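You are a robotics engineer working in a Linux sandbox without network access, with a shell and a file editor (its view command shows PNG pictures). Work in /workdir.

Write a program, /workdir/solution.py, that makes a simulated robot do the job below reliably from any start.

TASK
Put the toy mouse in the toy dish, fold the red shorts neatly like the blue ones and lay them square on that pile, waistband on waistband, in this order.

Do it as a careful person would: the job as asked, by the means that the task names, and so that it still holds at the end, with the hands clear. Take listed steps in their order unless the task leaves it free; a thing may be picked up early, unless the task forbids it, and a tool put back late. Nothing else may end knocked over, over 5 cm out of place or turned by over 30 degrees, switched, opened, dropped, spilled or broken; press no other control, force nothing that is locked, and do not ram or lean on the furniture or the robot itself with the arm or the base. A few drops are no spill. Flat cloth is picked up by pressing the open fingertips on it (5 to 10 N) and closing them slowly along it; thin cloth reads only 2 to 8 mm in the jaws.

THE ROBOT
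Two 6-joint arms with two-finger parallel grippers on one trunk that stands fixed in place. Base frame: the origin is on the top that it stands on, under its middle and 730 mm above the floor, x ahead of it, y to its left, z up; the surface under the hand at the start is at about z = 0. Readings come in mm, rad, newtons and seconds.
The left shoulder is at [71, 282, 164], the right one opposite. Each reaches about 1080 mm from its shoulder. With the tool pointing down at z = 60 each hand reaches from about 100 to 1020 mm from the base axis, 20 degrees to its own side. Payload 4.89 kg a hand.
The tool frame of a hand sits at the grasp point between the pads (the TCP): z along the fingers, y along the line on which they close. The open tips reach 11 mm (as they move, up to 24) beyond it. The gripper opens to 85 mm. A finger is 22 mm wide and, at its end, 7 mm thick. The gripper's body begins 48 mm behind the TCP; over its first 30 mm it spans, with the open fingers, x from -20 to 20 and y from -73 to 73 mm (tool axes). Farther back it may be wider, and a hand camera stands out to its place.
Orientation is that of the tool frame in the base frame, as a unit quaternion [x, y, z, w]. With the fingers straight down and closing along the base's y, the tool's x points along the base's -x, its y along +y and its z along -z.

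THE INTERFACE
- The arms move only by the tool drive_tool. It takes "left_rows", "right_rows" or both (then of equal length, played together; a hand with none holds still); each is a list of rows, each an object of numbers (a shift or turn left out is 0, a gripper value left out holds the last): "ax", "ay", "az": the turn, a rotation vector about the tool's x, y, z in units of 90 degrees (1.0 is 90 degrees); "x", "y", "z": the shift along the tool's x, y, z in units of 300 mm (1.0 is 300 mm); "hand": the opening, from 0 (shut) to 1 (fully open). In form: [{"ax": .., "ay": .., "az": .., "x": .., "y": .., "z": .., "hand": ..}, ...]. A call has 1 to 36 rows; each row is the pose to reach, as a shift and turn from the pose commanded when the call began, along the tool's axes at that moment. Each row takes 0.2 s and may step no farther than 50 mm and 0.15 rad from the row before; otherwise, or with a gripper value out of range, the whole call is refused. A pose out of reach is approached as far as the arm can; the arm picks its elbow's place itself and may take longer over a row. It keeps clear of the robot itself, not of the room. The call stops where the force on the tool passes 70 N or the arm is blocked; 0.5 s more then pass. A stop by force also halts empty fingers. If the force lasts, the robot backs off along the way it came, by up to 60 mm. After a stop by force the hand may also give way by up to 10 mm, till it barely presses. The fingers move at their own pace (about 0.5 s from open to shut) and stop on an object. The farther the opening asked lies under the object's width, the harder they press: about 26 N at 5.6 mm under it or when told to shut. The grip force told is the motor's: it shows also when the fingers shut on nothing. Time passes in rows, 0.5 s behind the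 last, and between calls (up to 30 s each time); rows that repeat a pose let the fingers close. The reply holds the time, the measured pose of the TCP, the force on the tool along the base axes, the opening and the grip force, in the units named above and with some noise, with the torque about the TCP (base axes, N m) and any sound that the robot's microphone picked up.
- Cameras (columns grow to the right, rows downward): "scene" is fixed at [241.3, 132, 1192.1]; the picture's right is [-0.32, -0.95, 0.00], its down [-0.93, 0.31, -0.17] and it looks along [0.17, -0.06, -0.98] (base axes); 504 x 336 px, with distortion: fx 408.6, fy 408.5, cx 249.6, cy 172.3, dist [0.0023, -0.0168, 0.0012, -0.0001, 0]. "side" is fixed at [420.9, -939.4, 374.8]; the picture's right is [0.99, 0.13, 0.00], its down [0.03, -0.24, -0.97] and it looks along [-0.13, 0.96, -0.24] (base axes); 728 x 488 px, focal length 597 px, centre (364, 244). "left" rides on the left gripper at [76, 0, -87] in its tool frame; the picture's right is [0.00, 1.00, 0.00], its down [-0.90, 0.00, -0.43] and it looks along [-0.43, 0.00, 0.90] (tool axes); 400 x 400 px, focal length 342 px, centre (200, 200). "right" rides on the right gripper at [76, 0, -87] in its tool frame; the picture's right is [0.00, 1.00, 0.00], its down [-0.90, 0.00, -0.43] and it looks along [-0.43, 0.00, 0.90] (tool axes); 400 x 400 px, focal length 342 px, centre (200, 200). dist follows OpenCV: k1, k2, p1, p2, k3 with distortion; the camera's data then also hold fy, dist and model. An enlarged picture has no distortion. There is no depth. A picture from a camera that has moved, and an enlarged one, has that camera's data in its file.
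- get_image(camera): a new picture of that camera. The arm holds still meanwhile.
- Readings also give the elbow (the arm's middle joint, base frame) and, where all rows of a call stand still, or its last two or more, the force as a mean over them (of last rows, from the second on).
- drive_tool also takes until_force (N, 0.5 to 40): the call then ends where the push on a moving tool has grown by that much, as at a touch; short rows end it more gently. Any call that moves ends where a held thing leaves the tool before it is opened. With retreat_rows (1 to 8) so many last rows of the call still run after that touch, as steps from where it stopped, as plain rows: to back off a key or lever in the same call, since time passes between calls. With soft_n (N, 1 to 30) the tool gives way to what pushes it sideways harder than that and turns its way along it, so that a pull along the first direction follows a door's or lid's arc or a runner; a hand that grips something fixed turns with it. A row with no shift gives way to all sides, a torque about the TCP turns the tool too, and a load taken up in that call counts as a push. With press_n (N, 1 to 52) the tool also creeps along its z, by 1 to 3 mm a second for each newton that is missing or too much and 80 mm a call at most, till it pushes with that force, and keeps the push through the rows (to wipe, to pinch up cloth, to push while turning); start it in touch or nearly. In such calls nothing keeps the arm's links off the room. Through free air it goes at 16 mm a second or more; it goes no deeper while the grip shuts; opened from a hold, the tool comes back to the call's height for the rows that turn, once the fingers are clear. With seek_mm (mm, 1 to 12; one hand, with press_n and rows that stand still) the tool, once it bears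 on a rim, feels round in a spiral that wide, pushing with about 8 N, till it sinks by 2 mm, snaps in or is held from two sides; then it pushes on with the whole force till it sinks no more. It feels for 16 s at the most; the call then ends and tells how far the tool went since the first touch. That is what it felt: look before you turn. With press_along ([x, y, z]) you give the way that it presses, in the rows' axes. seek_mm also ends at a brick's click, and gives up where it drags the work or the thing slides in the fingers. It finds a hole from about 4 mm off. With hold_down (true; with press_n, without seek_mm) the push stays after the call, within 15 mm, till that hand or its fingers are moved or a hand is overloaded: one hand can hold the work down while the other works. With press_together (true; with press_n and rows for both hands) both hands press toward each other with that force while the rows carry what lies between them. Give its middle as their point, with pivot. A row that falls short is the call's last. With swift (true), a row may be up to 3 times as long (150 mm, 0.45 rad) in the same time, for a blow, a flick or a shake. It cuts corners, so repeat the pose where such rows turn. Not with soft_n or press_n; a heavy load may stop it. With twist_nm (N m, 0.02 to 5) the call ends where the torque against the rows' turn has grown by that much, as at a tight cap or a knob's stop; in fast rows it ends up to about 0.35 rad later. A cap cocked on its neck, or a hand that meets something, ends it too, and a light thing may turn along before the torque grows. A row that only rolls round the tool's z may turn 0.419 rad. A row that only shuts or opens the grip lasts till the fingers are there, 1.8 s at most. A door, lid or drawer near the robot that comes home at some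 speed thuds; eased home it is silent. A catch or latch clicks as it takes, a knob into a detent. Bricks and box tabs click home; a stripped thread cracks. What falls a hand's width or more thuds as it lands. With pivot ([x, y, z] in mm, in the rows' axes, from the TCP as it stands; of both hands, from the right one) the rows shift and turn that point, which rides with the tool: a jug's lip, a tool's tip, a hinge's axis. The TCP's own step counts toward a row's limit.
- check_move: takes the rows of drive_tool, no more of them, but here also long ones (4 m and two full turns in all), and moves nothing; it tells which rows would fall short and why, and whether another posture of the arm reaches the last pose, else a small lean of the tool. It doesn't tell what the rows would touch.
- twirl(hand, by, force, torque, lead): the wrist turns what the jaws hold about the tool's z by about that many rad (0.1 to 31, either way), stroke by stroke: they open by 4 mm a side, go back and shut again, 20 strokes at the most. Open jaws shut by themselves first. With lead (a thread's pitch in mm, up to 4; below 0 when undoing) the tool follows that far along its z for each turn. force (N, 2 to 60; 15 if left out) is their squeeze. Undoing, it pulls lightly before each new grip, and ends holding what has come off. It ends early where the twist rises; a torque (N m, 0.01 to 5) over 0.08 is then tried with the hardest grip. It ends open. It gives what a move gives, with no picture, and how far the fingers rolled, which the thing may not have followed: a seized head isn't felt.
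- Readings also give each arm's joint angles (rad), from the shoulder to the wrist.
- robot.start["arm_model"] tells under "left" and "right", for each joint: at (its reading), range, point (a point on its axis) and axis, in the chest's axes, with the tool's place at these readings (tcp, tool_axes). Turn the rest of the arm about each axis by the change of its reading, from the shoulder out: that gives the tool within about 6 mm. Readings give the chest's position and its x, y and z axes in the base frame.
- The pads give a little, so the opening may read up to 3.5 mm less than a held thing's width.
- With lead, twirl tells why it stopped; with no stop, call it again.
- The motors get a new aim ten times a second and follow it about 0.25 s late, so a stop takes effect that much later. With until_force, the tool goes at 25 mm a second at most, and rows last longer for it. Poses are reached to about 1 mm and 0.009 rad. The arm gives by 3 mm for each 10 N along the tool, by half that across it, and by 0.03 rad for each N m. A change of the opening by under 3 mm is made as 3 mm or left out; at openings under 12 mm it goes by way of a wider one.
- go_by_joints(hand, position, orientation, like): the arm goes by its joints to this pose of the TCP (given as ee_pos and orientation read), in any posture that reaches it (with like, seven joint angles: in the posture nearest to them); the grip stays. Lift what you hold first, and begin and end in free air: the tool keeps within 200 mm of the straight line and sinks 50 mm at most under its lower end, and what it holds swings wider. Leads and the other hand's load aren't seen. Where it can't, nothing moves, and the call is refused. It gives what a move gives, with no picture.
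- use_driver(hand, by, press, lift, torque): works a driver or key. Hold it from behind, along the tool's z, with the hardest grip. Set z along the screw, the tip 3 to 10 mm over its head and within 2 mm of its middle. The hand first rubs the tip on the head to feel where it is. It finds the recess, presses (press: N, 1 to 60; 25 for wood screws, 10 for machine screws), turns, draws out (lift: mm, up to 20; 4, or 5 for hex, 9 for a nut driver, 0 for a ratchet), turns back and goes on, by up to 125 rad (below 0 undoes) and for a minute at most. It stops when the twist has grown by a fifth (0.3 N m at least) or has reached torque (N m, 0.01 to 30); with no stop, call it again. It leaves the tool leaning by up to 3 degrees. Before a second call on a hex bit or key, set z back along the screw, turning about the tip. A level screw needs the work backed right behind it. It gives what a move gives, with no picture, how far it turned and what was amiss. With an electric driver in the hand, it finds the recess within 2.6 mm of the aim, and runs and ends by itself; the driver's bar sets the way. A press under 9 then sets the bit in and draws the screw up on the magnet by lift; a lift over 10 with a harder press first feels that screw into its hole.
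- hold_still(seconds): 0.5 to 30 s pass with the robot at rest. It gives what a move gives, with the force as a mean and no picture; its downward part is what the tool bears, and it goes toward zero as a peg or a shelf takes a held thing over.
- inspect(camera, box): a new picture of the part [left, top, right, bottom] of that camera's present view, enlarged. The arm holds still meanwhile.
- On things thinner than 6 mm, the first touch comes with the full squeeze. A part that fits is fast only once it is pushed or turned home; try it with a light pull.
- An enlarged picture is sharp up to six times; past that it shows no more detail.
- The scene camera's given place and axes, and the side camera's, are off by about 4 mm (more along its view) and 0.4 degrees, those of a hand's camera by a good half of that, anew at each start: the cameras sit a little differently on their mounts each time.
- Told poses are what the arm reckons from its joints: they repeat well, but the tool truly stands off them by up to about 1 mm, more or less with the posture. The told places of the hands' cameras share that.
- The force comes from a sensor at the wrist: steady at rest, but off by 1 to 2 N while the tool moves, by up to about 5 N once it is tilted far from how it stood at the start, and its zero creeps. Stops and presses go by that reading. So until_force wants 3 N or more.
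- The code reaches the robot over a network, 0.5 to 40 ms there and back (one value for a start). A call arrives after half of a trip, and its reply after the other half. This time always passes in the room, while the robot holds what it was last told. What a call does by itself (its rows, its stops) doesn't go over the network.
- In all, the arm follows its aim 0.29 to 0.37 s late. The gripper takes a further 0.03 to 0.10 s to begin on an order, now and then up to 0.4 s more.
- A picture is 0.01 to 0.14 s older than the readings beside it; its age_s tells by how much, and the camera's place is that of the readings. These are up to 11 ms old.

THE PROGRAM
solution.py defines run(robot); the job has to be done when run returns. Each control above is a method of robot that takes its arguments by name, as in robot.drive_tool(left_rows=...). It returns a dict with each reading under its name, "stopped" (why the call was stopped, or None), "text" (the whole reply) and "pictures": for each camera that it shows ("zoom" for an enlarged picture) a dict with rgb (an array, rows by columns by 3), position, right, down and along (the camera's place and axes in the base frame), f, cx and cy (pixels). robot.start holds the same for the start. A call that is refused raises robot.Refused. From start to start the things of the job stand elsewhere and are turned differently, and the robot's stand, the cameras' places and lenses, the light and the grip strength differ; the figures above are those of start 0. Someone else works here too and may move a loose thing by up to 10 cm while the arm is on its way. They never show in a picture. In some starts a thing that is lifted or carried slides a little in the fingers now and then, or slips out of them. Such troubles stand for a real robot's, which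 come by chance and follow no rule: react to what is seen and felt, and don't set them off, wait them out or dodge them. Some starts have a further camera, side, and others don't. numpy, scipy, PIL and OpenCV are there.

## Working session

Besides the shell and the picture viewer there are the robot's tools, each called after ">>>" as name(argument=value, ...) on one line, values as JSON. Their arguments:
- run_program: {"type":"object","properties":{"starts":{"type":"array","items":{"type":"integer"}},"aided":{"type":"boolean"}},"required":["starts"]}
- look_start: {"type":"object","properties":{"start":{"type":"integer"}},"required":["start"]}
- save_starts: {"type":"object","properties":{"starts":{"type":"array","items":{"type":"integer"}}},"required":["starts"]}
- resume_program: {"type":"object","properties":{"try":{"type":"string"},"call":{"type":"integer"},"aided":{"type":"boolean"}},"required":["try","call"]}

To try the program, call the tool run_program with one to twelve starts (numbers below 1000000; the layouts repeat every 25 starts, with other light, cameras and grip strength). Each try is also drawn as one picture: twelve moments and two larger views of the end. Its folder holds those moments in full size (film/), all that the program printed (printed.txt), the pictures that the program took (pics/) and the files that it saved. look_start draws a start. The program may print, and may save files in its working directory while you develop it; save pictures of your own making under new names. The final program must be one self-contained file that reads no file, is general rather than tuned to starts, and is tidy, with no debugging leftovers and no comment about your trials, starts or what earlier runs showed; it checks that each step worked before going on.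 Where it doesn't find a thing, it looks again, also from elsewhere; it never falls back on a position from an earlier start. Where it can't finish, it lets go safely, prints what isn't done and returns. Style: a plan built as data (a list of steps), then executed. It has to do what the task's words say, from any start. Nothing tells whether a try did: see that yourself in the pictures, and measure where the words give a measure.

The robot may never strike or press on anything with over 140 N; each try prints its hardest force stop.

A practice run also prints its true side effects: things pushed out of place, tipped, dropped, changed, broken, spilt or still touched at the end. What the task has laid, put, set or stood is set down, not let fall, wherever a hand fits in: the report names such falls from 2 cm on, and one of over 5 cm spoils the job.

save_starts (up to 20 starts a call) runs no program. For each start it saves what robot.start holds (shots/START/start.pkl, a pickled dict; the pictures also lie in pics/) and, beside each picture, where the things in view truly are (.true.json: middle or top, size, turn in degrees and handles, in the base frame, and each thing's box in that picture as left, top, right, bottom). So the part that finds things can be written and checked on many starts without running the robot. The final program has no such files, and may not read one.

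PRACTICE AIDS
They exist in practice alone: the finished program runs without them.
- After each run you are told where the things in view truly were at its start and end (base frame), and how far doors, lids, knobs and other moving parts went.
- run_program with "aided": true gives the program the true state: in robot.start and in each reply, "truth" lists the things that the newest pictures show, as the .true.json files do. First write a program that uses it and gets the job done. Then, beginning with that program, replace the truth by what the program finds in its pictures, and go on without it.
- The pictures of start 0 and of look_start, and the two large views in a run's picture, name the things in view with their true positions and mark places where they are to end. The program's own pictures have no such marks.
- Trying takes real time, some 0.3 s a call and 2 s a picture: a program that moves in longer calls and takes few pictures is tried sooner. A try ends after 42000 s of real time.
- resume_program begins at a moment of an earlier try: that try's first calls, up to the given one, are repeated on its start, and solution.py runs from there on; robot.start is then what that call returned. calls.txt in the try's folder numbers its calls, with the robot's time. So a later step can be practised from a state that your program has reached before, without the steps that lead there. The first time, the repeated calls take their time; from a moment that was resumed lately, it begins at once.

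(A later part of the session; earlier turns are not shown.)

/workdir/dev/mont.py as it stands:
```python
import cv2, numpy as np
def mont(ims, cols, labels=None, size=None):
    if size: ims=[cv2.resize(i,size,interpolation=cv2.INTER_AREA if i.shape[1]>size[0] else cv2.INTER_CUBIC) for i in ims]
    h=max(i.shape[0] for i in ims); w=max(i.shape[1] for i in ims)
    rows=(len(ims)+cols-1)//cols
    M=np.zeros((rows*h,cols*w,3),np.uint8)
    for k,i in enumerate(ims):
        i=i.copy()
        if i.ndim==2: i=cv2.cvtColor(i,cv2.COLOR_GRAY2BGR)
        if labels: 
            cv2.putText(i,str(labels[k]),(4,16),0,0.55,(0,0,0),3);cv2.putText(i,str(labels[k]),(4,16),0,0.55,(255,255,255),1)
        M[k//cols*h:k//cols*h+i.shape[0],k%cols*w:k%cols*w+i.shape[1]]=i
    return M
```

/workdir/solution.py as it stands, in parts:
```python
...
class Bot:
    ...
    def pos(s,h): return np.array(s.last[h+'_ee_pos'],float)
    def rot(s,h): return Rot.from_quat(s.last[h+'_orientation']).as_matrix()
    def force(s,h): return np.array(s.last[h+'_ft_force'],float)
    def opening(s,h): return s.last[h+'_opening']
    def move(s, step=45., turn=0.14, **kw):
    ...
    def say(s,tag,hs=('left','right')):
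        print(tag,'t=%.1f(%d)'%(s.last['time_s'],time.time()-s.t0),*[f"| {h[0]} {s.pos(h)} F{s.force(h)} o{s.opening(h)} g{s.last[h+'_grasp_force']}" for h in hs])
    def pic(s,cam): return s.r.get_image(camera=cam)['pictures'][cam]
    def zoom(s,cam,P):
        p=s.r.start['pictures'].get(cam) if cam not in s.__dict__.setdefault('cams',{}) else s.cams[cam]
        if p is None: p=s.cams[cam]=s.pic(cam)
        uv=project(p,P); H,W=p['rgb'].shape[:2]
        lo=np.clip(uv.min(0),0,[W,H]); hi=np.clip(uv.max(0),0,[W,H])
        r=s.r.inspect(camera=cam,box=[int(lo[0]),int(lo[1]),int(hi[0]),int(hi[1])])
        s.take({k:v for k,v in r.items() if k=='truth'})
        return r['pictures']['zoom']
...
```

View /workdir/v/a.png

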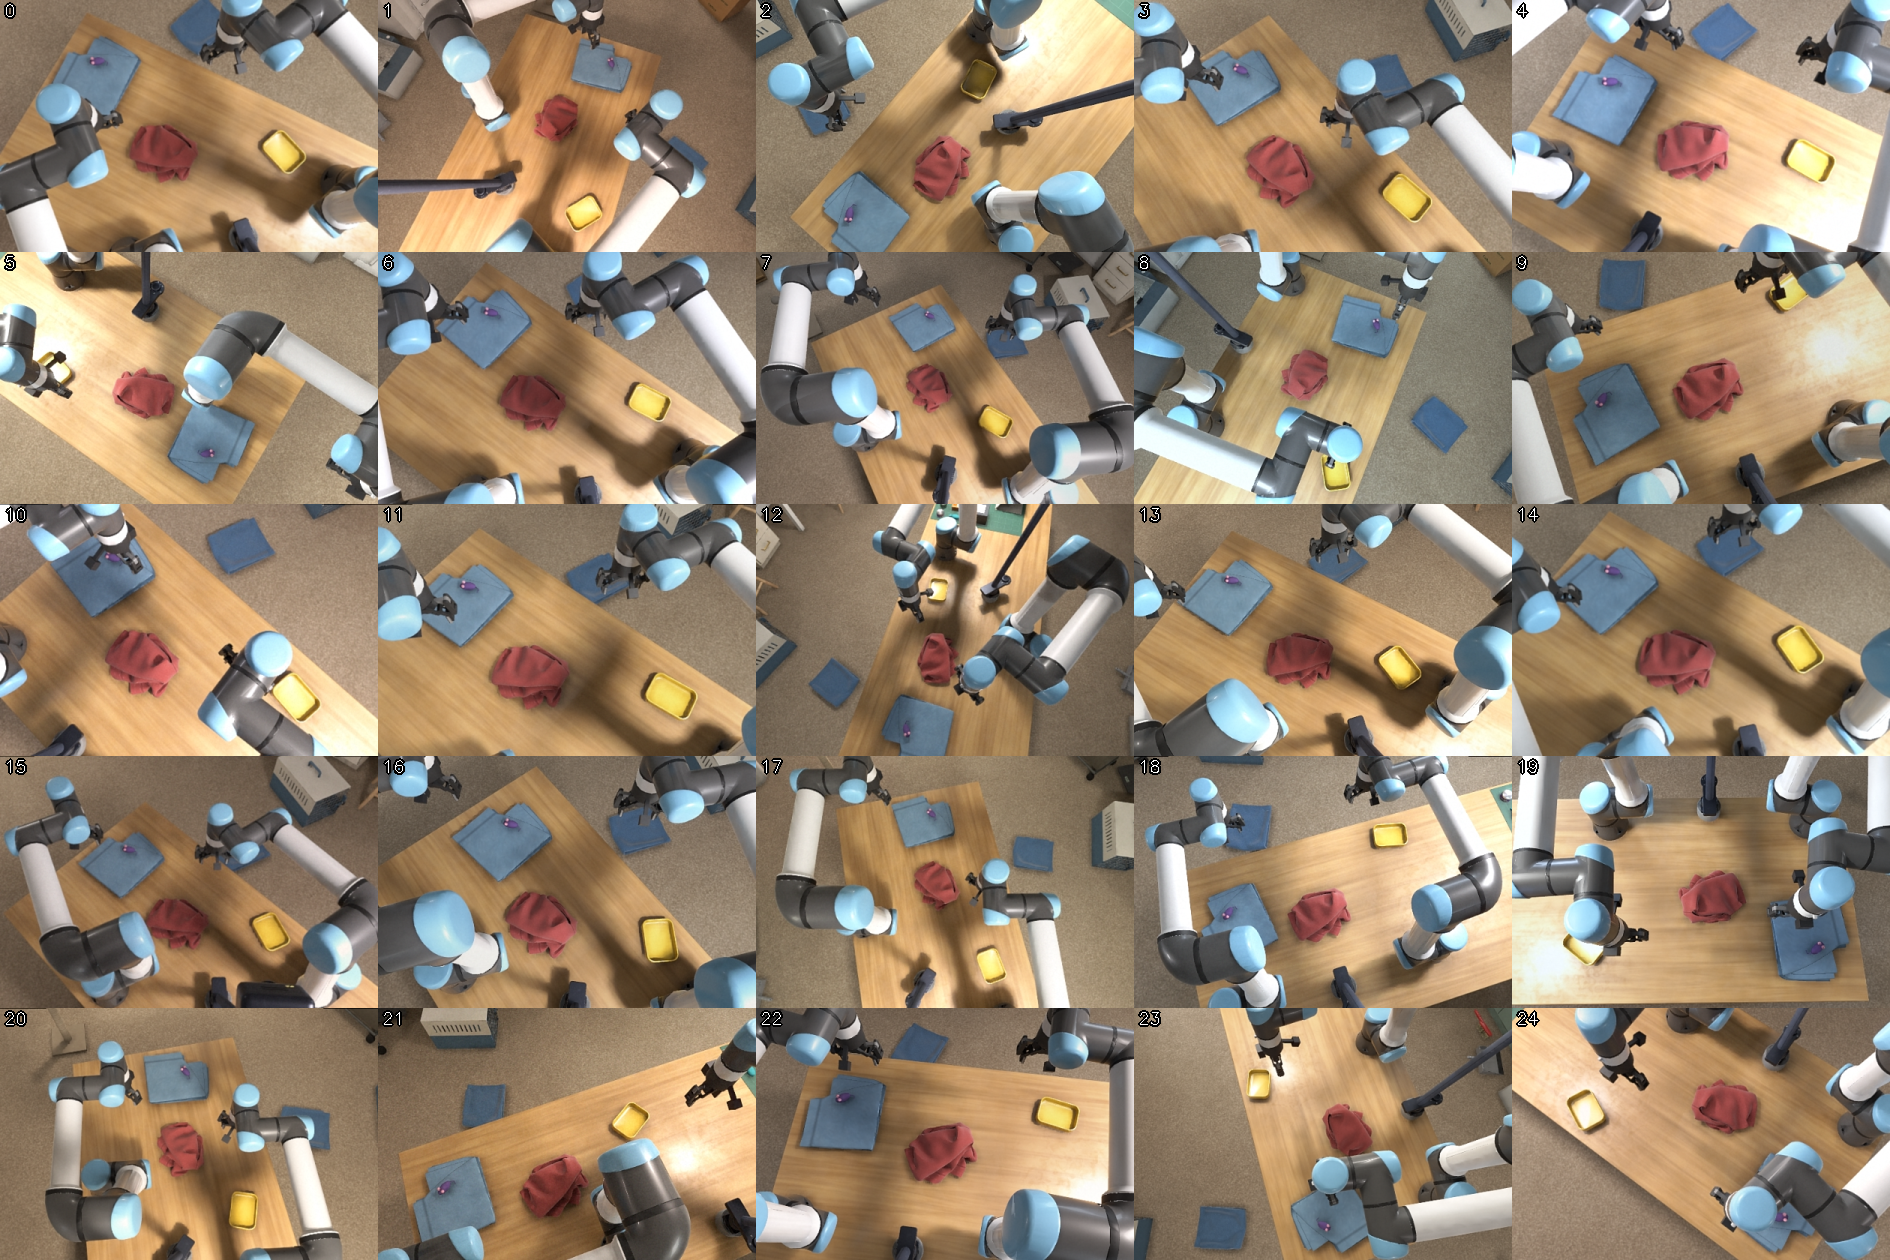

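```bash
cd /workdir; python3 - <<'E'
import sys,glob;sys.path.insert(0,'dev')
from mont import *
import cv2
fs=['runs/014_start4/pics/062_zoom.png','runs/016_start4/pics/076_zoom.png','runs/016_start4/pics/077_side.png']+sorted(glob.glob('runs/008_start4/pics/*zoom.png'))[-1:]+sorted(glob.glob('runs/003_start4/pics/*zoom.png'))[:4]
print(fs)
ims=[cv2.resize(cv2.imread(f),(630,415)) for f in fs]
cv2.imwrite('v/a.png',mont(ims,3,[f[5:] for f in fs]))
E
cat runs/014_start4/printed.txt; tail -30 runs/014_start4/solution.py | sed -n '/^def run/,$p'; sed -n '/^def run/,$p' runs/016_start4/solution.py; cat shots/4/pics/000_scene.true.json | head -c 3000
```

```text
['runs/014_start4/pics/062_zoom.png', 'runs/016_start4/pics/076_zoom.png', 'runs/016_start4/pics/077_side.png', 'runs/008_start4/pics/044_zoom.png']
start t=88.3(0) | l [636.  -19.9 370.4] F[-3.3 -0.1 -1.2] o4.3 g21.6 | r [199.7 -19.  370.4] F[ 3.1  0.2 -0.8] o4.8 g2.9
laid t=91.9(21) | l [ 634.3 -231.5   37.4] F[-1.   0.1  0.7] o4.3 g21.5 | r [ 200.6 -226.5   40.6] F[1.  1.4 0.9] o5.6 g4.0
   red: centre=[419, -126, 7] top_z=35 own_corners=[[177, 5, 2], [180, 11, 9], [642, -65, 32], [644, -75, 1]] neck=[654, -233, 30] lies_open=0.47
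away t=98.0(34) | l [500.8 600.3 348.6] F[-0.2 -0.2  0. ] o30.4 g0.1 | r [ 448.9 -751.6  348.3] F[0.  0.4 0.5] o30.4 g0.2
   red: centre=[419, -126, 7] top_z=34 own_corners=[[177, 5, 2], [180, 11, 9], [642, -64, 31], [644, -75, 1]] neck=[654, -248, 26] lies_open=0.47
[{'name': 'red shorts', 'centre': [419.0, -126.0, 7.0], 'corners': [[645.0, -60.0, 8.0], [182.0, 23.0, 3.0], [190.0, -241.0, 26.0], [654.0, -248.0, 26.0]], 'top_z': 34.0, 'own_corners': [[177.0, 5.0, 2.0], [180.0, 11.0, 9.0], [642.0, -64.0, 31.0], [644.0, -75.0, 1.0]], 'lies_open': 0.47, 'neck': [654.0, -248.0, 26.0]}]
def run(robot):
    b=Bot(robot); b.say('start')
    def both(y,z,w=205): return (A(418+w,y,z),down(90)),(A(418-w,y,z),down(90))
    def go(*pts,**kw):
        l,r=zip(*[both(*p) for p in pts]); b.move(left=list(l),right=list(r),**kw)
    w=217
    go((80,340,w),(50,280,w),(-170,80,w),(-230,36,w)); b.say('laid'); b.red()
    release(b,['left','right'])
    b.move(left=[(b.pos('left')+A(0,-20,80),None),(A(500,600,350),None)],right=[(b.pos('right')+A(0,-20,80),None),(A(450,-750,350),None)]); b.say('away')
    b.zoom('scene',box([420,-90],240)); b.red(); print(b.truth('red shorts'))
    b.pic('side')
def run(robot):
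    b=Bot(robot); b.say('start')
    b.move(left=[(A(380,60,250),down(90),50)],right=[(A(380,-280,250),down(90),50)])
    edgepinch(b,dict(left=((372,8),-90,36,1),right=((384,-256),90,36,0)),share=.8)
    RL,RR=b.rot('left'),b.rot('right'); l0,r0=b.pos('left'),b.pos('right')
    c=(l0+r0)/2; c[2]=0; u=(l0-r0)*A(1,1,0); w0=np.linalg.norm(u)/2; u=unit(u); a=A(u[1],-u[0],0)
    def go(*pts,**kw):
        b.move(left=[(c+a*s+u*w+A(0,0,z),RL) for s,z,w in pts],right=[(c+a*s-u*w+A(0,0,z),RR) for s,z,w in pts],**kw)
    w=w0+8
    go((60,200,w),(200,330,w)); b.say('up'); b.red(); b.pic('side')
    go((170,270,w),(-60,70,w),(-120,42,w)); b.say('laid')
    release(b,['left','right'],40)
    b.move(left=[(b.pos('left')+A(-10,20,80),None),(A(500,600,350),None)],right=[(b.pos('right')+A(-10,-20,80),None),(A(450,-750,350),None)]); b.say('away')
    b.zoom('scene',box([400,-120],190)); b.red(); print(b.truth('red shorts'))
    b.pic('side')
{"time_s": 0.0, "things": [{"name": "toy mouse", "centre": [399.0, 373.0, 45.0], "size": [66.0, 30.0, 26.0], "yaw": 126.0, "tilt": 0, "foot_top_z": [32.0, 58.0], "box": [120, 103, 146, 116]}, {"name": "toy dish", "top": [469.0, -388.0, 4.0], "size": [142.0, 102.0], "yaw": 86.0}, {"name": "red shorts", "centre": [326.0, -19.0, 34.0], "corners": [[311.0, 135.0, 2.0], [208.0, 71.0, 3.0], [309.0, -136.0, 1.0], [438.0, -58.0, 34.0]], "top_z": 115.0, "own_corners": [[372.0, -13.0, 1.0], [321.0, 106.0, 1.0], [223.0, 70.0, 5.0], [247.0, -77.0, 2.0]], "lies_open": 0.18, "neck": [281.0, 46.0, 1.0], "box": [193, 161, 290, 242]}, {"name": "folded blue shorts", "centre": [358.0, 372.0, 24.0], "size": [317.0, 278.0, 16.0], "yaw": 2.0, "tilt": 0, "foot_top_z": [16.0, 32.0], "box": [53, 73, 190, 194]}, {"name": "folded blue shorts", "centre": [372.0, 354.0, 8.0],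 "size": [317.0, 278.0, 16.0], "yaw": 0.0, "tilt": 0, "foot_top_z": [-3.0, 18.0], "box": [95, 74, 194, 195]}, {"name": "toy dish", "centre": [469.0, -388.0, 15.0], "size": [150.0, 110.0, 30.0], "yaw": 86.0, "tilt": 0, "foot_top_z": [0.0, 30.0], "box": [365, 186, 432, 245]}]}
```

View /workdir/v/a.png

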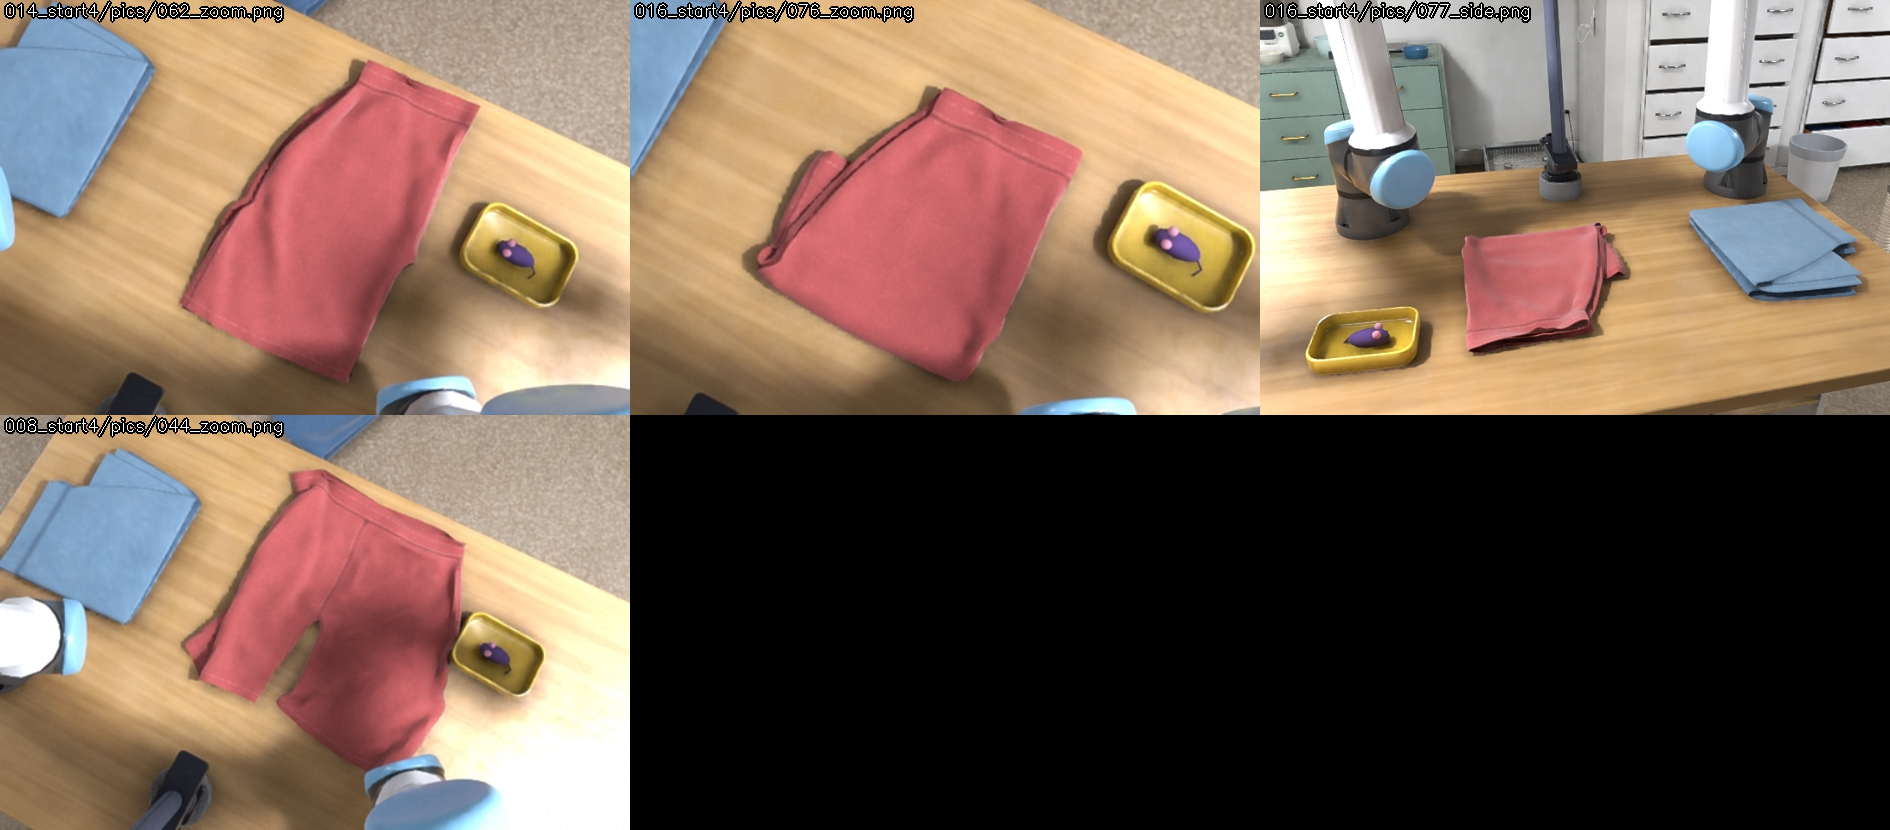

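```bash
cd /workdir; cat > dev/motion.py <<'E'
import numpy as np
import cv2
from scipy.optimize import minimize
from scipy.spatial.transform import Rotation

# ---------------------------------------------------------------- geometry
# A hand's pose is [x, y, z, yaw, lean_x, lean_y] in mm and degrees: yaw is the line on
# which the fingers close, lean the way they are tipped out of the vertical.

HANDS = ("left", "right")
UP = np.array([0.0, 0.0, 1.0])
BASE = {"left": np.array([60.0, 420.0, 0.0]), "right": np.array([60.0, -420.0, 0.0])}
LINK_RADII = np.array([62, 60, 50, 58, 42, 42, 42, 42, 40, 12, 18, 18], float)
CAMERA_POST = np.array([[[[0.0, 0.0, 0.0], [0.0, 0.0, 1100.0]]]])
FREE = np.nan


class Trouble(Exception):
    """A step did not work out."""


def heading(degrees):
    a = np.radians(degrees)
    return np.stack([np.cos(a), np.sin(a)], -1)


def bearing(v):
    v = np.asarray(v, float)
    return np.degrees(np.arctan2(v[..., 1], v[..., 0]))


def wrap(degrees):
    return (degrees + 180.0) % 360.0 - 180.0


def length(v):
    return np.linalg.norm(v, axis=-1)


def unit(v):
    v = np.asarray(v, float)
    return v / np.maximum(length(v), 1e-9)[..., None]


def dot(a, b):
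    return (a * b).sum(-1)


def pose(xy, z, yaw, lean=(FREE, FREE)):
    return np.array([xy[0], xy[1], z, yaw, lean[0], lean[1]], float)


def tool_axes(poses):
    """Rotation matrices of an array of poses."""
    poses = np.atleast_2d(poses)
    c, s = heading(poses[:, 3]).T
    o = np.zeros(len(poses))
    upright = np.stack([np.stack([-s, c, o], 1), np.stack([c, s, o], 1), np.stack([o, o, o - 1], 1)], 2)
    tip = np.radians(np.stack([poses[:, 5], -poses[:, 4], o], 1))
    return Rotation.from_rotvec(tip).as_matrix() @ upright


def pose_of(position, axes):
    lean = unit(axes[:2, 2]) * np.degrees(np.arccos(np.clip(-axes[2, 2], -1, 1)))
    untip = Rotation.from_rotvec(np.radians([-lean[1], lean[0], 0.0]))
    return pose(position, position[2], bearing(untip.apply(axes[:, 1])), lean)


def fingertip(opening):
    """How far the fingertips reach beyond the tool's point."""
    return np.interp(opening, [0, 20, 40, 60, 75, 85], [24, 23.6, 22, 18.7, 14.7, 11])


# ---------------------------------------------------------------- the arms' postures

def posture(hand, poses):
    """The arm's links as line segments, its stretch, its wrist's distance from the base and its last joint."""
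    poses = np.atleast_2d(poses)
    axes = tool_axes(poses)
    x, y, z, tcp = axes[:, :, 0], axes[:, :, 1], axes[:, :, 2], poses[:, :3]
    side = 1.0 if hand == "left" else -1.0
    foot = np.broadcast_to(BASE[hand], tcp.shape)
    shoulder = foot + 164 * UP
    wrist3 = tcp - 242 * z
    radius = length((wrist3 - foot)[:, :2])
    swing = bearing(wrist3 - foot) + side * np.degrees(np.arcsin(134 / np.maximum(radius, 140)))
    ahead = np.c_[heading(swing), np.zeros(len(tcp))]
    inward = side * np.cross(ahead, UP)
    last_link = side * unit(np.cross(inward, z))
    wrist2 = wrist3 - 100 * last_link
    wrist1 = wrist2 - 127 * inward
    out, high = dot(wrist1 - shoulder, ahead), (wrist1 - shoulder)[:, 2]
    stretch = np.hypot(out, high)
    span = np.clip(stretch, 60, 816)
    raised = np.arctan2(out, high) - np.arccos((425**2 + span**2 - 392**2) / (850 * span))
    elbow = shoulder + 425 * (np.sin(raised)[:, None] * ahead + np.cos(raised)[:, None] * UP)
    links = [(foot, shoulder + 20 * UP), (shoulder, shoulder + 150 * inward),
             (shoulder + 138 * inward, elbow + 138 * inward), (elbow + 150 * inward, elbow - 5 * inward),
             (elbow + 7 * inward, wrist1), (wrist1 - 15 * inward, wrist2), (wrist2 - 15 * last_link, wrist3),
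             (wrist3 - 15 * z, wrist3 + 120 * z), (wrist3 + 120 * z, tcp - 60 * z), (tcp - 60 * z, tcp + 15 * z),
             (tcp - 87 * z, tcp - 87 * z + 76 * x), (tcp - 50 * z - 55 * y, tcp - 50 * z + 55 * y)]
    roll = np.degrees(np.arctan2(dot(y, last_link), -dot(x, last_link)))
    return np.moveaxis(np.array(links), 2, 0), stretch, radius, roll


def segment_gaps(first, second):
    """Distances between all pairs of two sets of segments, for each sample."""
    a, u = first[:, :, None, 0], (first[:, :, 1] - first[:, :, 0])[:, :, None]
    c, v = second[:, None, :, 0], (second[:, :, 1] - second[:, :, 0])[:, None]
    w = a - c
    uu, uv, vv, uw, vw = dot(u, u), dot(u, v), dot(v, v), dot(u, w), dot(v, w)
    s = np.clip((uv * vw - vv * uw) / (uu * vv - uv * uv + 1e-6), 0, 1)
    t = np.clip((uv * s + vw) / vv, 0, 1)
    s = np.clip((uv * t - uw) / uu, 0, 1)
    return length(w + s[..., None] * u - t[..., None] * v)


def strains(poses, floor):
    """By how many mm each wish for reach and clearance is missed; poses is (samples, hand, 6)."""
    missed, arms = [], []
    for i, hand in enumerate(HANDS):
        links, stretch, radius, _ = posture(hand, poses[:, i])
        own = segment_gaps(links[:, 5:], links[:, :3]) - LINK_RADII[5:, None] - LINK_RADII[:3]
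        post = segment_gaps(links[:, 2:], CAMERA_POST)[:, :, 0] - LINK_RADII[2:]
        bulky = [5, 7, 8, 10, 11]
        low = links[:, bulky, :, 2].min(2) - LINK_RADII[bulky]
        missed += [stretch - 800, 215 - radius, 45 - own.min((1, 2)), 50 - post.min(1),
                   floor[:, i] + 12 - low.min(1), 4 * (length(poses[:, i, 4:]) - 62)]
        arms.append(links[:, 2:])
    between = segment_gaps(*arms) - LINK_RADII[2:, None] - LINK_RADII[2:]
    missed += [65 - between[:, :7, :7].min((1, 2)), 30 - between.min((1, 2))]
    return np.maximum(np.stack(missed, 1), 0)


def subdivide(keys, shift, turn):
    """Key poses (keys, hand, 6) with poses put between them; also where the keys went."""
    change = np.nan_to_num(np.diff(keys, axis=0))
    need = np.maximum(length(change[..., :3]) / shift, length(change[..., 3:]) / turn).max(1)
    marks = np.r_[0, np.cumsum(np.maximum(np.ceil(need - 1e-6), 1))].astype(int)
    parts = [np.linspace(a, b, n, endpoint=False) for a, b, n in zip(keys, keys[1:], np.diff(marks))]
    dense = np.concatenate(parts + [keys[-1:]])
    dense[marks] = keys
    return dense, marks


def settle_leans(keys, floor=0.0):
    """Fill in the free leans along a path, as small and smooth as reach and clearance allow.

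    Returns the poses, the places of the keys among them, the worst miss (mm) and a cost."""
    poses, marks = subdivide(np.asarray(keys, float), 80.0, 30.0)
    n = len(poses)
    free = np.isnan(poses[:, :, 4:])
    for i in range(2):
        for k in (4, 5):
            known = np.flatnonzero(~free[:, i, k - 4])
            poses[:, i, k] = np.interp(np.arange(n), known, poses[known, i, k]) if len(known) else 0.0
    floors = np.tile(np.minimum(floor, poses[:, :, 2] - 10), (5, 1))
    nudges = np.zeros((5, 1, 2, 6))
    for j in range(4):
        nudges[j + 1, 0, j // 2, 4 + j % 2] = 0.2

    def cost(values):
        poses[:, :, 4:][free] = values
        lean = poses[:, :, 4:]
        miss = (strains((poses + nudges).reshape(-1, 2, 6), floors) ** 2).sum(1).reshape(5, n)
        change = np.diff(lean, axis=0)
        slope = ((miss[1:] - miss[0]) / 0.2).T.reshape(n, 2, 2) + 0.04 * lean
        slope[1:] += 0.5 * change
        slope[:-1] -= 0.5 * change
        return miss[0].sum() + 0.02 * (lean**2).sum() + 0.25 * (change**2).sum(), slope[free]

    values = poses[:, :, 4:][free]
    if len(values):
        values = minimize(cost, values, jac=True, method="L-BFGS-B", options={"maxfun": 50, "ftol": 1e-3}).x
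    total = cost(values)[0]
    worst = strains(poses, floors[:n])[1:].max() if n > 1 else strains(poses, floors[:n]).max()
    for i, hand in enumerate(HANDS):
        roll = np.unwrap(posture(hand, poses[:, i])[3], period=360)
        worst = max(worst, 3 * (np.abs(roll).max() - 168))
    return poses, marks, worst, total + worst**2


# ---------------------------------------------------------------- the robot

class Arms:
    """Drives the hands through poses and keeps the latest readings."""

    def __init__(self, robot):
        self.robot = robot
        self.readings = dict(robot.start)
        self.aim = {hand: self.measured(hand) for hand in HANDS}

    def measured(self, hand):
        axes = Rotation.from_quat(self.readings[hand + "_orientation"]).as_matrix()
        return pose_of(np.array(self.readings[hand + "_ee_pos"], float), axes)

    def force(self, hand):
        return np.array(self.readings[hand + "_ft_force"], float)

    def opening(self, hand):
        return self.readings[hand + "_opening"]

    def note(self, reply):
        self.readings.update(reply)
        return reply

    def resync(self, hand):
        now = self.measured(hand)
        now[3] = self.aim[hand][3] + wrap(now[3] - self.aim[hand][3])
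        self.aim[hand] = now

    def play(self, rows, openings=None, **options):
        """Run through rows of poses (hand -> array), with an opening for each row where given."""
        count = len(next(iter(rows.values())))
        feeling = "press_n" in options or "until_force" in options
        for first in range(0, count, 36):
            call = {}
            for hand, poses in rows.items():
                part = np.asarray(poses)[first:first + 36]
                axes = tool_axes(self.aim[hand])[0]
                shifts = (part[:, :3] - self.aim[hand][:3]) @ axes / 300
                turns = Rotation.from_matrix(axes.T @ tool_axes(part)).as_rotvec() / (np.pi / 2)
                call[hand + "_rows"] = [dict(zip(("x", "y", "z", "ax", "ay", "az"), map(float, values)))
                                        for values in np.c_[shifts, turns]]
                if openings and hand in openings:
                    for row, width in zip(call[hand + "_rows"], np.broadcast_to(openings[hand], count)[first:]):
                        row["hand"] = float(np.clip(width / 85, 0, 1))
                self.aim[hand] = part[-1].copy()
            reply = self.note(self.robot.drive_tool(**call, **options))
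            astray = [hand for hand in rows if length(self.measured(hand)[:3] - self.aim[hand][:3]) > 8
                      or length(tool_axes(self.measured(hand))[0] - tool_axes(self.aim[hand])[0]).max() > 0.08]
            if feeling or astray or reply["stopped"]:
                for hand in rows:
                    self.resync(hand)
                if not feeling:
                    raise Trouble("the move ended short: " + str(reply["stopped"] or reply["text"][:200]))
                if reply["stopped"]:
                    break
        return reply

    def keys(self, **ways):
        """Key poses of both hands from where they are now; a hand with no way stays."""
        count = max(len(way) for way in ways.values())
        return np.stack([[self.aim[hand]] + list(ways.get(hand, [self.aim[hand]] * count)) for hand in HANDS], 1)

    def follow(self, poses, openings=None, step=45.0, **options):
        """Run through settled poses (samples, hand, 6) at so many mm a row."""
        poses = np.array(poses)
        poses[0] = [self.aim[hand] for hand in HANDS]
        swift = step > 48
        dense = subdivide(poses, step, 17.0 if swift else 7.0)[0][1:]
        rows = {hand: dense[:, i] for i, hand in enumerate(HANDS)
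                if np.abs(dense[:, i] - self.aim[hand]).max() > 0.01 or hand in (openings or {})}
        if swift:
            options["swift"] = True
        return self.play(rows, openings, **options) if rows else None

    def move(self, openings=None, step=45.0, floor=0.0, **ways):
        poses, _, worst, _ = settle_leans(self.keys(**ways), floor)
        if worst > 15:
            raise Trouble("no clear way for the arms (%.0f mm)" % worst)
        return self.follow(poses, openings, step)

    def grip(self, openings):
        return self.play({hand: [self.aim[hand]] for hand in openings}, openings)

    def yaw_near(self, hand, goal):
        """The goal with its yaw wound so that the last joint needn't pass its end on the way there."""
        here, there = self.aim[hand], np.nan_to_num(goal)
        swing = wrap(bearing(there[:2] - BASE[hand][:2]) - bearing(here[:2] - BASE[hand][:2]))
        rolled = posture(hand, there)[3][0] - posture(hand, here)[3][0]
        expected = here[3] + swing + ROLL_SIGN * rolled
        goal = goal.copy()
        goal[3] = expected + wrap(goal[3] - expected)
        return goal
ROLL_SIGN=1
E
python3 - <<'E'
import sys,time;sys.path.insert(0,'/workdir/dev')
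from motion import *
import pickle
st=pickle.load(open('/workdir/shots/4/start.pkl','rb'))
print({k:v for k,v in st.items() if k not in('pictures','arm_model','text')})
for y in (90,120,60,0): print(y,posture('left',pose((461.9,318.1),356,y,(0,0)))[1:], posture('right',pose((555.4,-81.6),361,y,(0,0)))[1:])
print(tool_axes(pose((0,0),0,90,(30,0))).round(2), pose_of(np.zeros(3),tool_axes(pose((0,0),0,70,(30,-20)))[0]))
t=time.time()
k=np.array([[pose((461,318),356,90,(0,0)),pose((555,-81),361,90,(0,0))],[pose((490,440),330,0),pose((490,-30),330,0)],[pose((230,440),60,0),pose((200,-30),40,0)]])
p,m,w,c=settle_leans(k); np.set_printoptions(precision=0,suppress=True,linewidth=160); print(p.reshape(len(p),-1),m,w,c,time.time()-t)
E
cat runs/008_start4/printed.txt | tail -5; sed -n '/^def run/,$p' runs/010_start4/solution.py; cat runs/010_start4/printed.txt; head -3 runs/010_start4/calls.txt
```

```text
{'stopped': None, 'time_s': 0.0, 'left_ee_pos': [523.7, 201.8, 283.7], 'left_orientation': [0.0, 1.0, 0.0, 0.0], 'left_ft_force': [0.0, 0.0, 0.0], 'left_moment': [0.0, 0.0, 0.0], 'left_opening': 85.3, 'left_grasp_force': 0.2, 'left_joint angles': [0.175, 0.017, 0.0, 1.714, 1.733, 1.571, 0.175], 'left_elbow': [65.8, 411.9, 588.9], 'right_ee_pos': [617.8, -231.0, 333.8], 'right_orientation': [-0.001, 1.0, -0.001, 0.0], 'right_ft_force': [0.0, 0.0, 0.0], 'right_moment': [0.0, 0.0, 0.0], 'right_opening': 85.3, 'right_grasp_force': 0.1, 'right_joint angles': [0.098, 0.194, 0.0, 1.391, 1.585, 1.573, 0.096], 'right_elbow': [140.0, -405.0, 580.9], 'chest position': [0.1, -0.1, 164.1], 'chest axes': [[1.0, 0.0, 0.0], [0.0, 1.0, 0.0], [0.0, 0.0, 1.0]]}
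90 (array([523.29149028]), array([414.61695576]), array([4.62866027])) (array([654.02037867]), array([599.94643094]), array([21.43030886]))
120 (array([523.29149028]), array([414.61695576]), array([-25.37133973])) (array([654.02037867]), array([599.94643094]), array([-8.56969114]))
60 (array([523.29149028]), array([414.61695576]), array([34.62866027])) (array([654.02037867]), array([599.94643094]), array([51.43030886]))
0 (array([523.29149028]), array([414.61695576]), array([94.62866027])) (array([654.02037867]), array([599.94643094]), array([111.43030886]))
[[[-0.87  0.    0.5 ]
  [ 0.    1.    0.  ]
  [-0.5   0.   -0.87]]] [  0.   0.   0.  70.  30. -20.]
laid t=60.5(39) | l [632.4  51.9  48.4] F[-1.  -5.3 -0.5] o11.2 g21.9 | r [ 627.8 -237.5   45.6] F[-0.8  4.9  0.3] o2.8 g21.8
   red: centre=[420, -88, 9] top_z=44 own_corners=[[183, -298, 11], [232, 83, 1], [614, 102, 5], [614, -244, 22]] neck=[626, -66, 43] lies_open=0.72
away t=66.8(67) | l [501.2 500.3 351.3] F[-0.3 -0.4  0.2] o34.0 g0.0 | r [ 451.1 -647.7  352. ] F[-0.1  0.2  0.3] o33.6 g0.1
   red: centre=[420, -88, 8] top_z=38 own_corners=[[183, -298, 11], [232, 83, 1], [616, 102, 6], [633, -242, 22]] neck=[640, -71, 8] lies_open=0.73
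[{'name': 'red shorts', 'centre': [420.0, -88.0, 8.0], 'corners': [[224.0, 116.0, 13.0], [179.0, -303.0, 23.0], [640.0, -257.0, 16.0], [629.0, 91.0, 3.0]], 'top_z': 38.0, 'own_corners': [[183.0, -298.0, 11.0], [232.0, 83.0, 1.0], [616.0, 102.0, 6.0], [633.0, -242.0, 22.0]], 'lies_open': 0.73, 'neck': [640.0, -71.0, 8.0]}]
def run(robot):
    b=Bot(robot)
    b.move(left=[(A(600,-30,250),down(90),40)],right=[(A(230,-120,250),down(90),85)])
    pinch2(b,dict(left=(A(620,-70),down(90),40),right=(A(217,-58),down(90),85)))
    b.pic('right')
    def both(y,z,w=201): return (A(418+w,y,z),down(90)),(A(418-w,y,z),down(90))
    def go(*pts,**kw):
        l,r=zip(*[both(*p) for p in pts]); b.move(left=list(l),right=list(r),**kw)
    go((-60,150),(-20,370)); b.say('up'); b.red(); b.pic('side'); b.pic('left')
    go((130,350),(100,280),(-140,70),(-200,32)); b.say('laid'); b.red()
    release(b,['left','right'])
    b.move(left=[(b.pos('left')+A(0,-20,80),None),(A(500,600,350),None)],right=[(b.pos('right')+A(0,-20,80),None),(A(450,-750,350),None)]); b.say('away')
    b.zoom('scene',box([400,-70],300)); b.red(); print(b.truth('red shorts'))
    b.pic('side')
pressed t=73.7(13) | l [620.7 -69.6  25.6] F[-1.4  1.4  7.9] o40.5 g0.5 | r [217.  -57.3  20.7] F[-0.3 -0.3  0. ] o85.3 g0.2
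closed t=83.1(94) | l [621.  -70.   27.4] F[-0.7 -1.   6.6] o4.8 g22.1 | r [217.6 -57.7  26.5] F[-1.4 -2.1 10.2] o5.6 g3.0
up t=86.5(117) | l [621.2 -20.7 366.8] F[-1.3 -0.1 -1.1] o4.8 g22.2 | r [216.1 -20.1 367.3] F[ 0.3 -0.3 -0.7] o3.6 g22.1
   red: centre=[419, -21, 225] top_z=359 own_corners=[[181, -37, 99], [187, -3, 97], [646, 15, 176], [635, -49, 178]] neck=[640, -23, 359] lies_open=0.15
laid t=90.3(144) | l [ 618.3 -200.2   33.4] F[0.2 1.  3.3] o5.2 g21.9 | r [ 217.3 -199.8   33. ] F[0.7 1.6 2.2] o4.1 g22.3
   red: centre=[418, -87, 8] top_z=34 own_corners=[[175, 45, 3], [185, 48, 21], [646, -34, 33], [641, -44, 1]] neck=[638, -202, 25] lies_open=0.46
away t=96.8(163) | l [498.4 600.2 346.9] F[-0.4 -0.2  0.1] o30.0 g0.2 | r [ 450.4 -751.4  349.2] F[0.4 0.6 0.4] o30.0 g0.1
   red: centre=[418, -86, 8] top_z=34 own_corners=[[175, 45, 3], [185, 49, 21], [645, -33, 32], [641, -45, 1]] neck=[637, -217, 24] lies_open=0.47
[{'name': 'red shorts', 'centre': [418.0, -86.0, 8.0], 'corners': [[648.0, -33.0, 24.0], [184.0, 63.0, 23.0], [196.0, -206.0, 14.0], [637.0, -217.0, 24.0]], 'top_z': 34.0, 'own_corners': [[175.0, 45.0, 3.0], [185.0, 49.0, 21.0], [645.0, -33.0, 32.0], [641.0, -45.0, 1.0]], 'lies_open': 0.47, 'neck': [637.0, -217.0, 24.0]}]
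1 2.6 s drive_tool
2 4.5 s drive_tool
3 5.9 s drive_toolTraceback (most recent call last):
  File "<stdin>", line 10, in <module>
  File "/workdir/dev/motion.py", line 174, in settle_leans
    values = minimize(cost, values, jac=True, method="L-BFGS-B", options={"maxfun": 50, "ftol": 1e-3}).x
             ~~~~~~~~^^^^^^^^^^^^^^^^^^^^^^^^^^^^^^^^^^^^^^^^^^^^^^^^^^^^^^^^^^^^^^^^^^^^^^^^^^^^^^^^^
    res = _minimize_lbfgsb(fun, x0, args, jac, bounds,
                           callback=callback, **options)
    sf = _prepare_scalar_function(fun, x0, jac=jac, args=args, epsilon=eps,
                                  bounds=bounds,
                                  finite_diff_rel_step=finite_diff_rel_step,
                                  workers=workers)
    sf = ScalarFunction(fun, x0, args, grad, hess,
                        finite_diff_rel_step, bounds, epsilon=epsilon,
                        workers=workers)
    self._update_fun()
    ~~~~~~~~~~~~~~~~^^
    fx = self._wrapped_fun(self.x)
    fx = self.f(np.copy(x), *self.args)
    self._compute_if_needed(x, *args)
    ~~~~~~~~~~~~~~~~~~~~~~~^^^^^^^^^^
    fg = self.fun(x, *args)
  File "/workdir/dev/motion.py", line 165, in cost
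    miss = (strains((poses + nudges).reshape(-1, 2, 6), floors) ** 2).sum(1).reshape(5, n)
            ~~~~~~~^^^^^^^^^^^^^^^^^^^^^^^^^^^^^^^^^^^^^^^^^^^^
  File "/workdir/dev/motion.py", line 126, in strains
    low = links[:, bulky, :, 2].min(2) - LINK_RADII[bulky]
          ~~~~~~~~~~~~~~~~~~~~~~~~~~~~~^~~~~~~~~~~~~~~~~~~
ValueError: operands could not be broadcast together with shapes (5,50) (5,) 
```

```bash
cd /workdir; python3 - <<'E'
s=open('dev/motion.py').read()
s=s.replace("low = links[:, bulky, :, 2].min(2) - LINK_RADII[bulky]","low = (links[..., 2].min(2) - LINK_RADII)[:, bulky]").replace("swing + ROLL_SIGN * rolled","swing - rolled").replace("ROLL_SIGN=1\n","")
open('dev/motion.py','w').write(s)
E
python3 - <<'E'
import sys,time;sys.path.insert(0,'/workdir/dev')
from motion import *
t=time.time()
k=np.array([[pose((461,318),356,90,(0,0)),pose((555,-81),361,90,(0,0))],[pose((490,440),330,0),pose((490,-30),330,0)],[pose((230,440),60,0),pose((200,-30),40,0)]])
p,m,w,c=settle_leans(k); np.set_printoptions(precision=0,suppress=True,linewidth=160); print(p.reshape(len(p),-1),m,w,c,time.time()-t)
print(strains(p,np.zeros((len(p),2))))
E
cat runs/003_start4/printed.txt | head -20; ls runs/003_start4/pics runs/004_start4/pics
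```

```text
[[461. 318. 356.  90.   0.   0. 555. -81. 361.  90.   0.   0.]
 [471. 359. 347.  60.  -1.   0. 533. -64. 351.  60.   0.   0.]
 [480. 399. 339.  30.  -1.   0. 512. -47. 340.  30.   0.   0.]
 [490. 440. 330.   0.  -2.   1. 490. -30. 330.   0.   0.   0.]
 [447. 440. 285.   0.  -3.   1. 442. -30. 282.   0.   0.   0.]
 [403. 440. 240.   0.  -5.   1. 393. -30. 233.   0.   0.   0.]
 [360. 440. 195.   0.  -6.   2. 345. -30. 185.   0.   0.   0.]
 [317. 440. 150.   0.  -8.   3. 297. -30. 137.   0.   0.   0.]
 [273. 440. 105.   0. -11.   3. 248. -30.  88.   0.   0.   0.]
 [230. 440.  60.   0. -15.   5. 200. -30.  40.   0.   0.   0.]] [0 3 9] 0.8189066333661259 21.739669092607734 0.04545950889587402
[[0. 0. 0. 0. 0. 0. 0. 0. 0. 0. 0. 0. 0. 0.]
 [0. 0. 0. 0. 0. 0. 0. 0. 0. 0. 0. 0. 0. 0.]
 [0. 0. 0. 0. 0. 0. 0. 0. 0. 0. 0. 0. 0. 0.]
 [0. 0. 0. 0. 0. 0. 0. 0. 0. 0. 0. 0. 0. 0.]
 [0. 0. 0. 0. 0. 0. 0. 0. 0. 0. 0. 0. 0. 0.]
 [0. 0. 0. 0. 0. 0. 0. 0. 0. 0. 0. 0. 0. 0.]
 [0. 0. 0. 0. 0. 0. 0. 0. 0. 0. 0. 0. 0. 0.]
 [0. 0. 0. 0. 0. 0. 0. 0. 0. 0. 0. 0. 0. 0.]
 [0. 0. 0. 0. 0. 0. 0. 0. 0. 0. 0. 0. 0. 0.]
 [0. 0. 1. 0. 0. 0. 0. 0. 0. 0. 0. 0. 0. 0.]]
runs/003_start4/pics:
000_left.json
000_left.png
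000_right.json
000_right.png
000_scene.json
000_scene.png
000_side.json
000_side.png

runs/004_start4/pics:
000_left.json
000_left.png
000_right.json
000_right.png
000_scene.json
000_scene.png
000_side.json
000_side.png
001_zoom.json
001_zoom.png
002_zoom.json
002_zoom.png
003_zoom.json
003_zoom.pngcat: runs/003_start4/printed.txt: No such file or directory
```

```bash
cd /workdir; cat > dev/xl.py <<'E'

# ---- experiment helpers
import time
np.set_printoptions(precision=1, suppress=True, linewidth=160)
A=lambda *a: np.array(a,float)
T0=time.time()
def say(a,tag):
    print(tag,'t=%.1f(%d)'%(a.readings['time_s'],time.time()-T0),*[f"| {h[0]} {a.measured(h)} F{a.force(h)} o{a.opening(h)} g{a.readings[h+'_grasp_force']}" for h in HANDS])
def pic(a,cam): return a.note(a.robot.get_image(camera=cam))['pictures'][cam]
def project(p,P):
    d=np.asarray(P,float)-p['position']
    z=d@p['along']; x=d@p['right']/z; y=d@p['down']/z
    return np.stack([p['cx']+p['f']*x,p['cy']+p.get('fy',p['f'])*y],-1)
CAM={}
def zoom(a,cam,c,r):
    if cam not in CAM: CAM[cam]=pic(a,cam)
    p=CAM[cam]; P=np.array([[c[0]+i*r,c[1]+j*r,z] for i in(-1,1) for j in(-1,1) for z in (0,50)],float)
    uv=project(p,P); H,W=p['rgb'].shape[:2]
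    lo=np.clip(uv.min(0),0,[W,H]); hi=np.clip(uv.max(0),0,[W,H])
    return a.note(a.robot.inspect(camera=cam,box=[int(lo[0]),int(lo[1]),int(hi[0]),int(hi[1])]))['pictures']['zoom']
class Fr:
    def __init__(s,o,yaw): s.o=A(*o); s.yaw=yaw; s.r=heading(yaw); s.w=heading(yaw+90)
    def __call__(s,r,w): return s.o+r*s.r+w*s.w
    def inv(s,p): p=np.asarray(p,float); return np.r_[(p[:2]-s.o)@s.r,(p[:2]-s.o)@s.w,p[2:]].round()
P4=Fr((204.4,227.6),2)
def red(a,F=P4):
    t=[t for t in a.readings.get('truth',[]) if t['name']=='red shorts']
    if t:
        t=t[0]; f=lambda p:F.inv(p).astype(int).tolist()
        print('   red: own',[f(p) for p in t['own_corners']],'neck',f(t['neck']),'corners',[f(p) for p in t['corners']],'top',t['top_z'],'open',t['lies_open'])
def contact(xy,z,yaw,lean,o):
    "pose whose lowest fingertip corner is on the surface z, tips centred on xy"
    p=pose(xy,z,yaw,lean); R=tool_axes(p)[0]
    p[:3]-=R[:,2]*fingertip(o)
    p[2]+=11*abs(R[2,0])+(o/2+7)*abs(R[2,1])
    return p
def up(p,dz):
    p=p.copy(); p[2]+=dz; return p
def free(p):
    p=p.copy(); p[4:]=FREE; return p
def pinch(a,spec,f=7,rate=7):
    "spec: hand -> (xy, z, yaw, lean, opening, drift vector per mm closed)"
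    def at(h,q):
        xy,z,yaw,lean,o,dr=spec[h]; return contact(xy+dr*(o-q),z,yaw,lean,q)
    O={h:spec[h][4] for h in spec}
    a.move(openings=O,**{h:[up(at(h,O[h]),80),up(at(h,O[h]),4)] for h in spec})
    a.play({h:[a.aim[h]]*2 for h in spec},O,press_n=f); say(a,'pressed')
    n=int(np.ceil((max(O.values())-17)/rate))
    Q={h:np.linspace(O[h],17,n+1)[1:] for h in spec}
    a.play({h:[a.aim[h]+at(h,q)-at(h,O[h]) for q in Q[h]] for h in spec},Q,press_n=f); say(a,'closing')
    a.play({h:[up(a.aim[h],z) for z in (0.5,1,1.5,6,25)] for h in spec},{h:0 for h in spec}); say(a,'closed')
def top(xy,yaw,o,z=0,lean=(0,0)): return (A(*xy),z,yaw,lean,o,A(0,0))
def edge(xy,inward,bite,yaw=None,z=0,lean=(0,0),tilt=12):
    d=heading(inward); o=bite+14
    return (A(*xy)+d*(o/2-14),z,inward if yaw is None else yaw,A(*lean)+d*tilt,o,d*0.3)
def away(a):
    a.move(step=80,left=[free(up(a.aim['left'],120)),a.yaw_near('left',pose((520,850),350,90,(0,0)))],right=[free(up(a.aim['right'],120)),a.yaw_near('right',pose((450,-600),350,90,(0,0)))])
E
cat > dev/x.sh <<'E'
#!/bin/bash
cat /workdir/dev/motion.py /workdir/dev/xl.py - > /workdir/solution.py
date
E
dev/x.sh <<'E'
def run(robot):
    a=Arms(robot); F=P4
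    a.move(step=80,left=[pose((240,-40),250,90)],right=[pose((620,-100),250,90)])
    pinch(a,dict(left=top((217,-58),90,85),right=top((620,-70),90,40)))
    def both(c,ang,z,half=217,dz=0):
        u=heading(ang); return pose(c-u*half,z+dz,ang+90),pose(c+u*half,z,ang+90)
    def go(*pts,**k):
        l,r=zip(*[both(*p) for p in pts]); a.move(left=l,right=r,**k)
    go((A(418,-64),-1.7,150,201),(A(420,-40),-1.7,370,208),(A(420,-30),-1.7,380,217)); say(a,'up'); red(a)
    H=F(67,157); N=F(24,-270); c=(H+N)/2; ang=bearing(N-H); u=heading(ang+90)
    go((A(470,60),ang/2,390),(c+310*u,ang,380)); say(a,'turned'); red(a); pic(a,'side')
    go((c+280*u,ang,300,217,10),(c+60*u,ang,95,215,20),(c,ang,40,213,30)); say(a,'laid'); red(a)
    a.grip(dict(left=30)); a.move(left=[free(up(a.aim['left'],90))]); say(a,'left off'); pic(a,'side')
    a.grip(dict(right=30)); away(a)
    zoom(a,'scene',F(150,0),300); red(a); pic(a,'side')
E
```

```text
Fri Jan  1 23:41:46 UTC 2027
```

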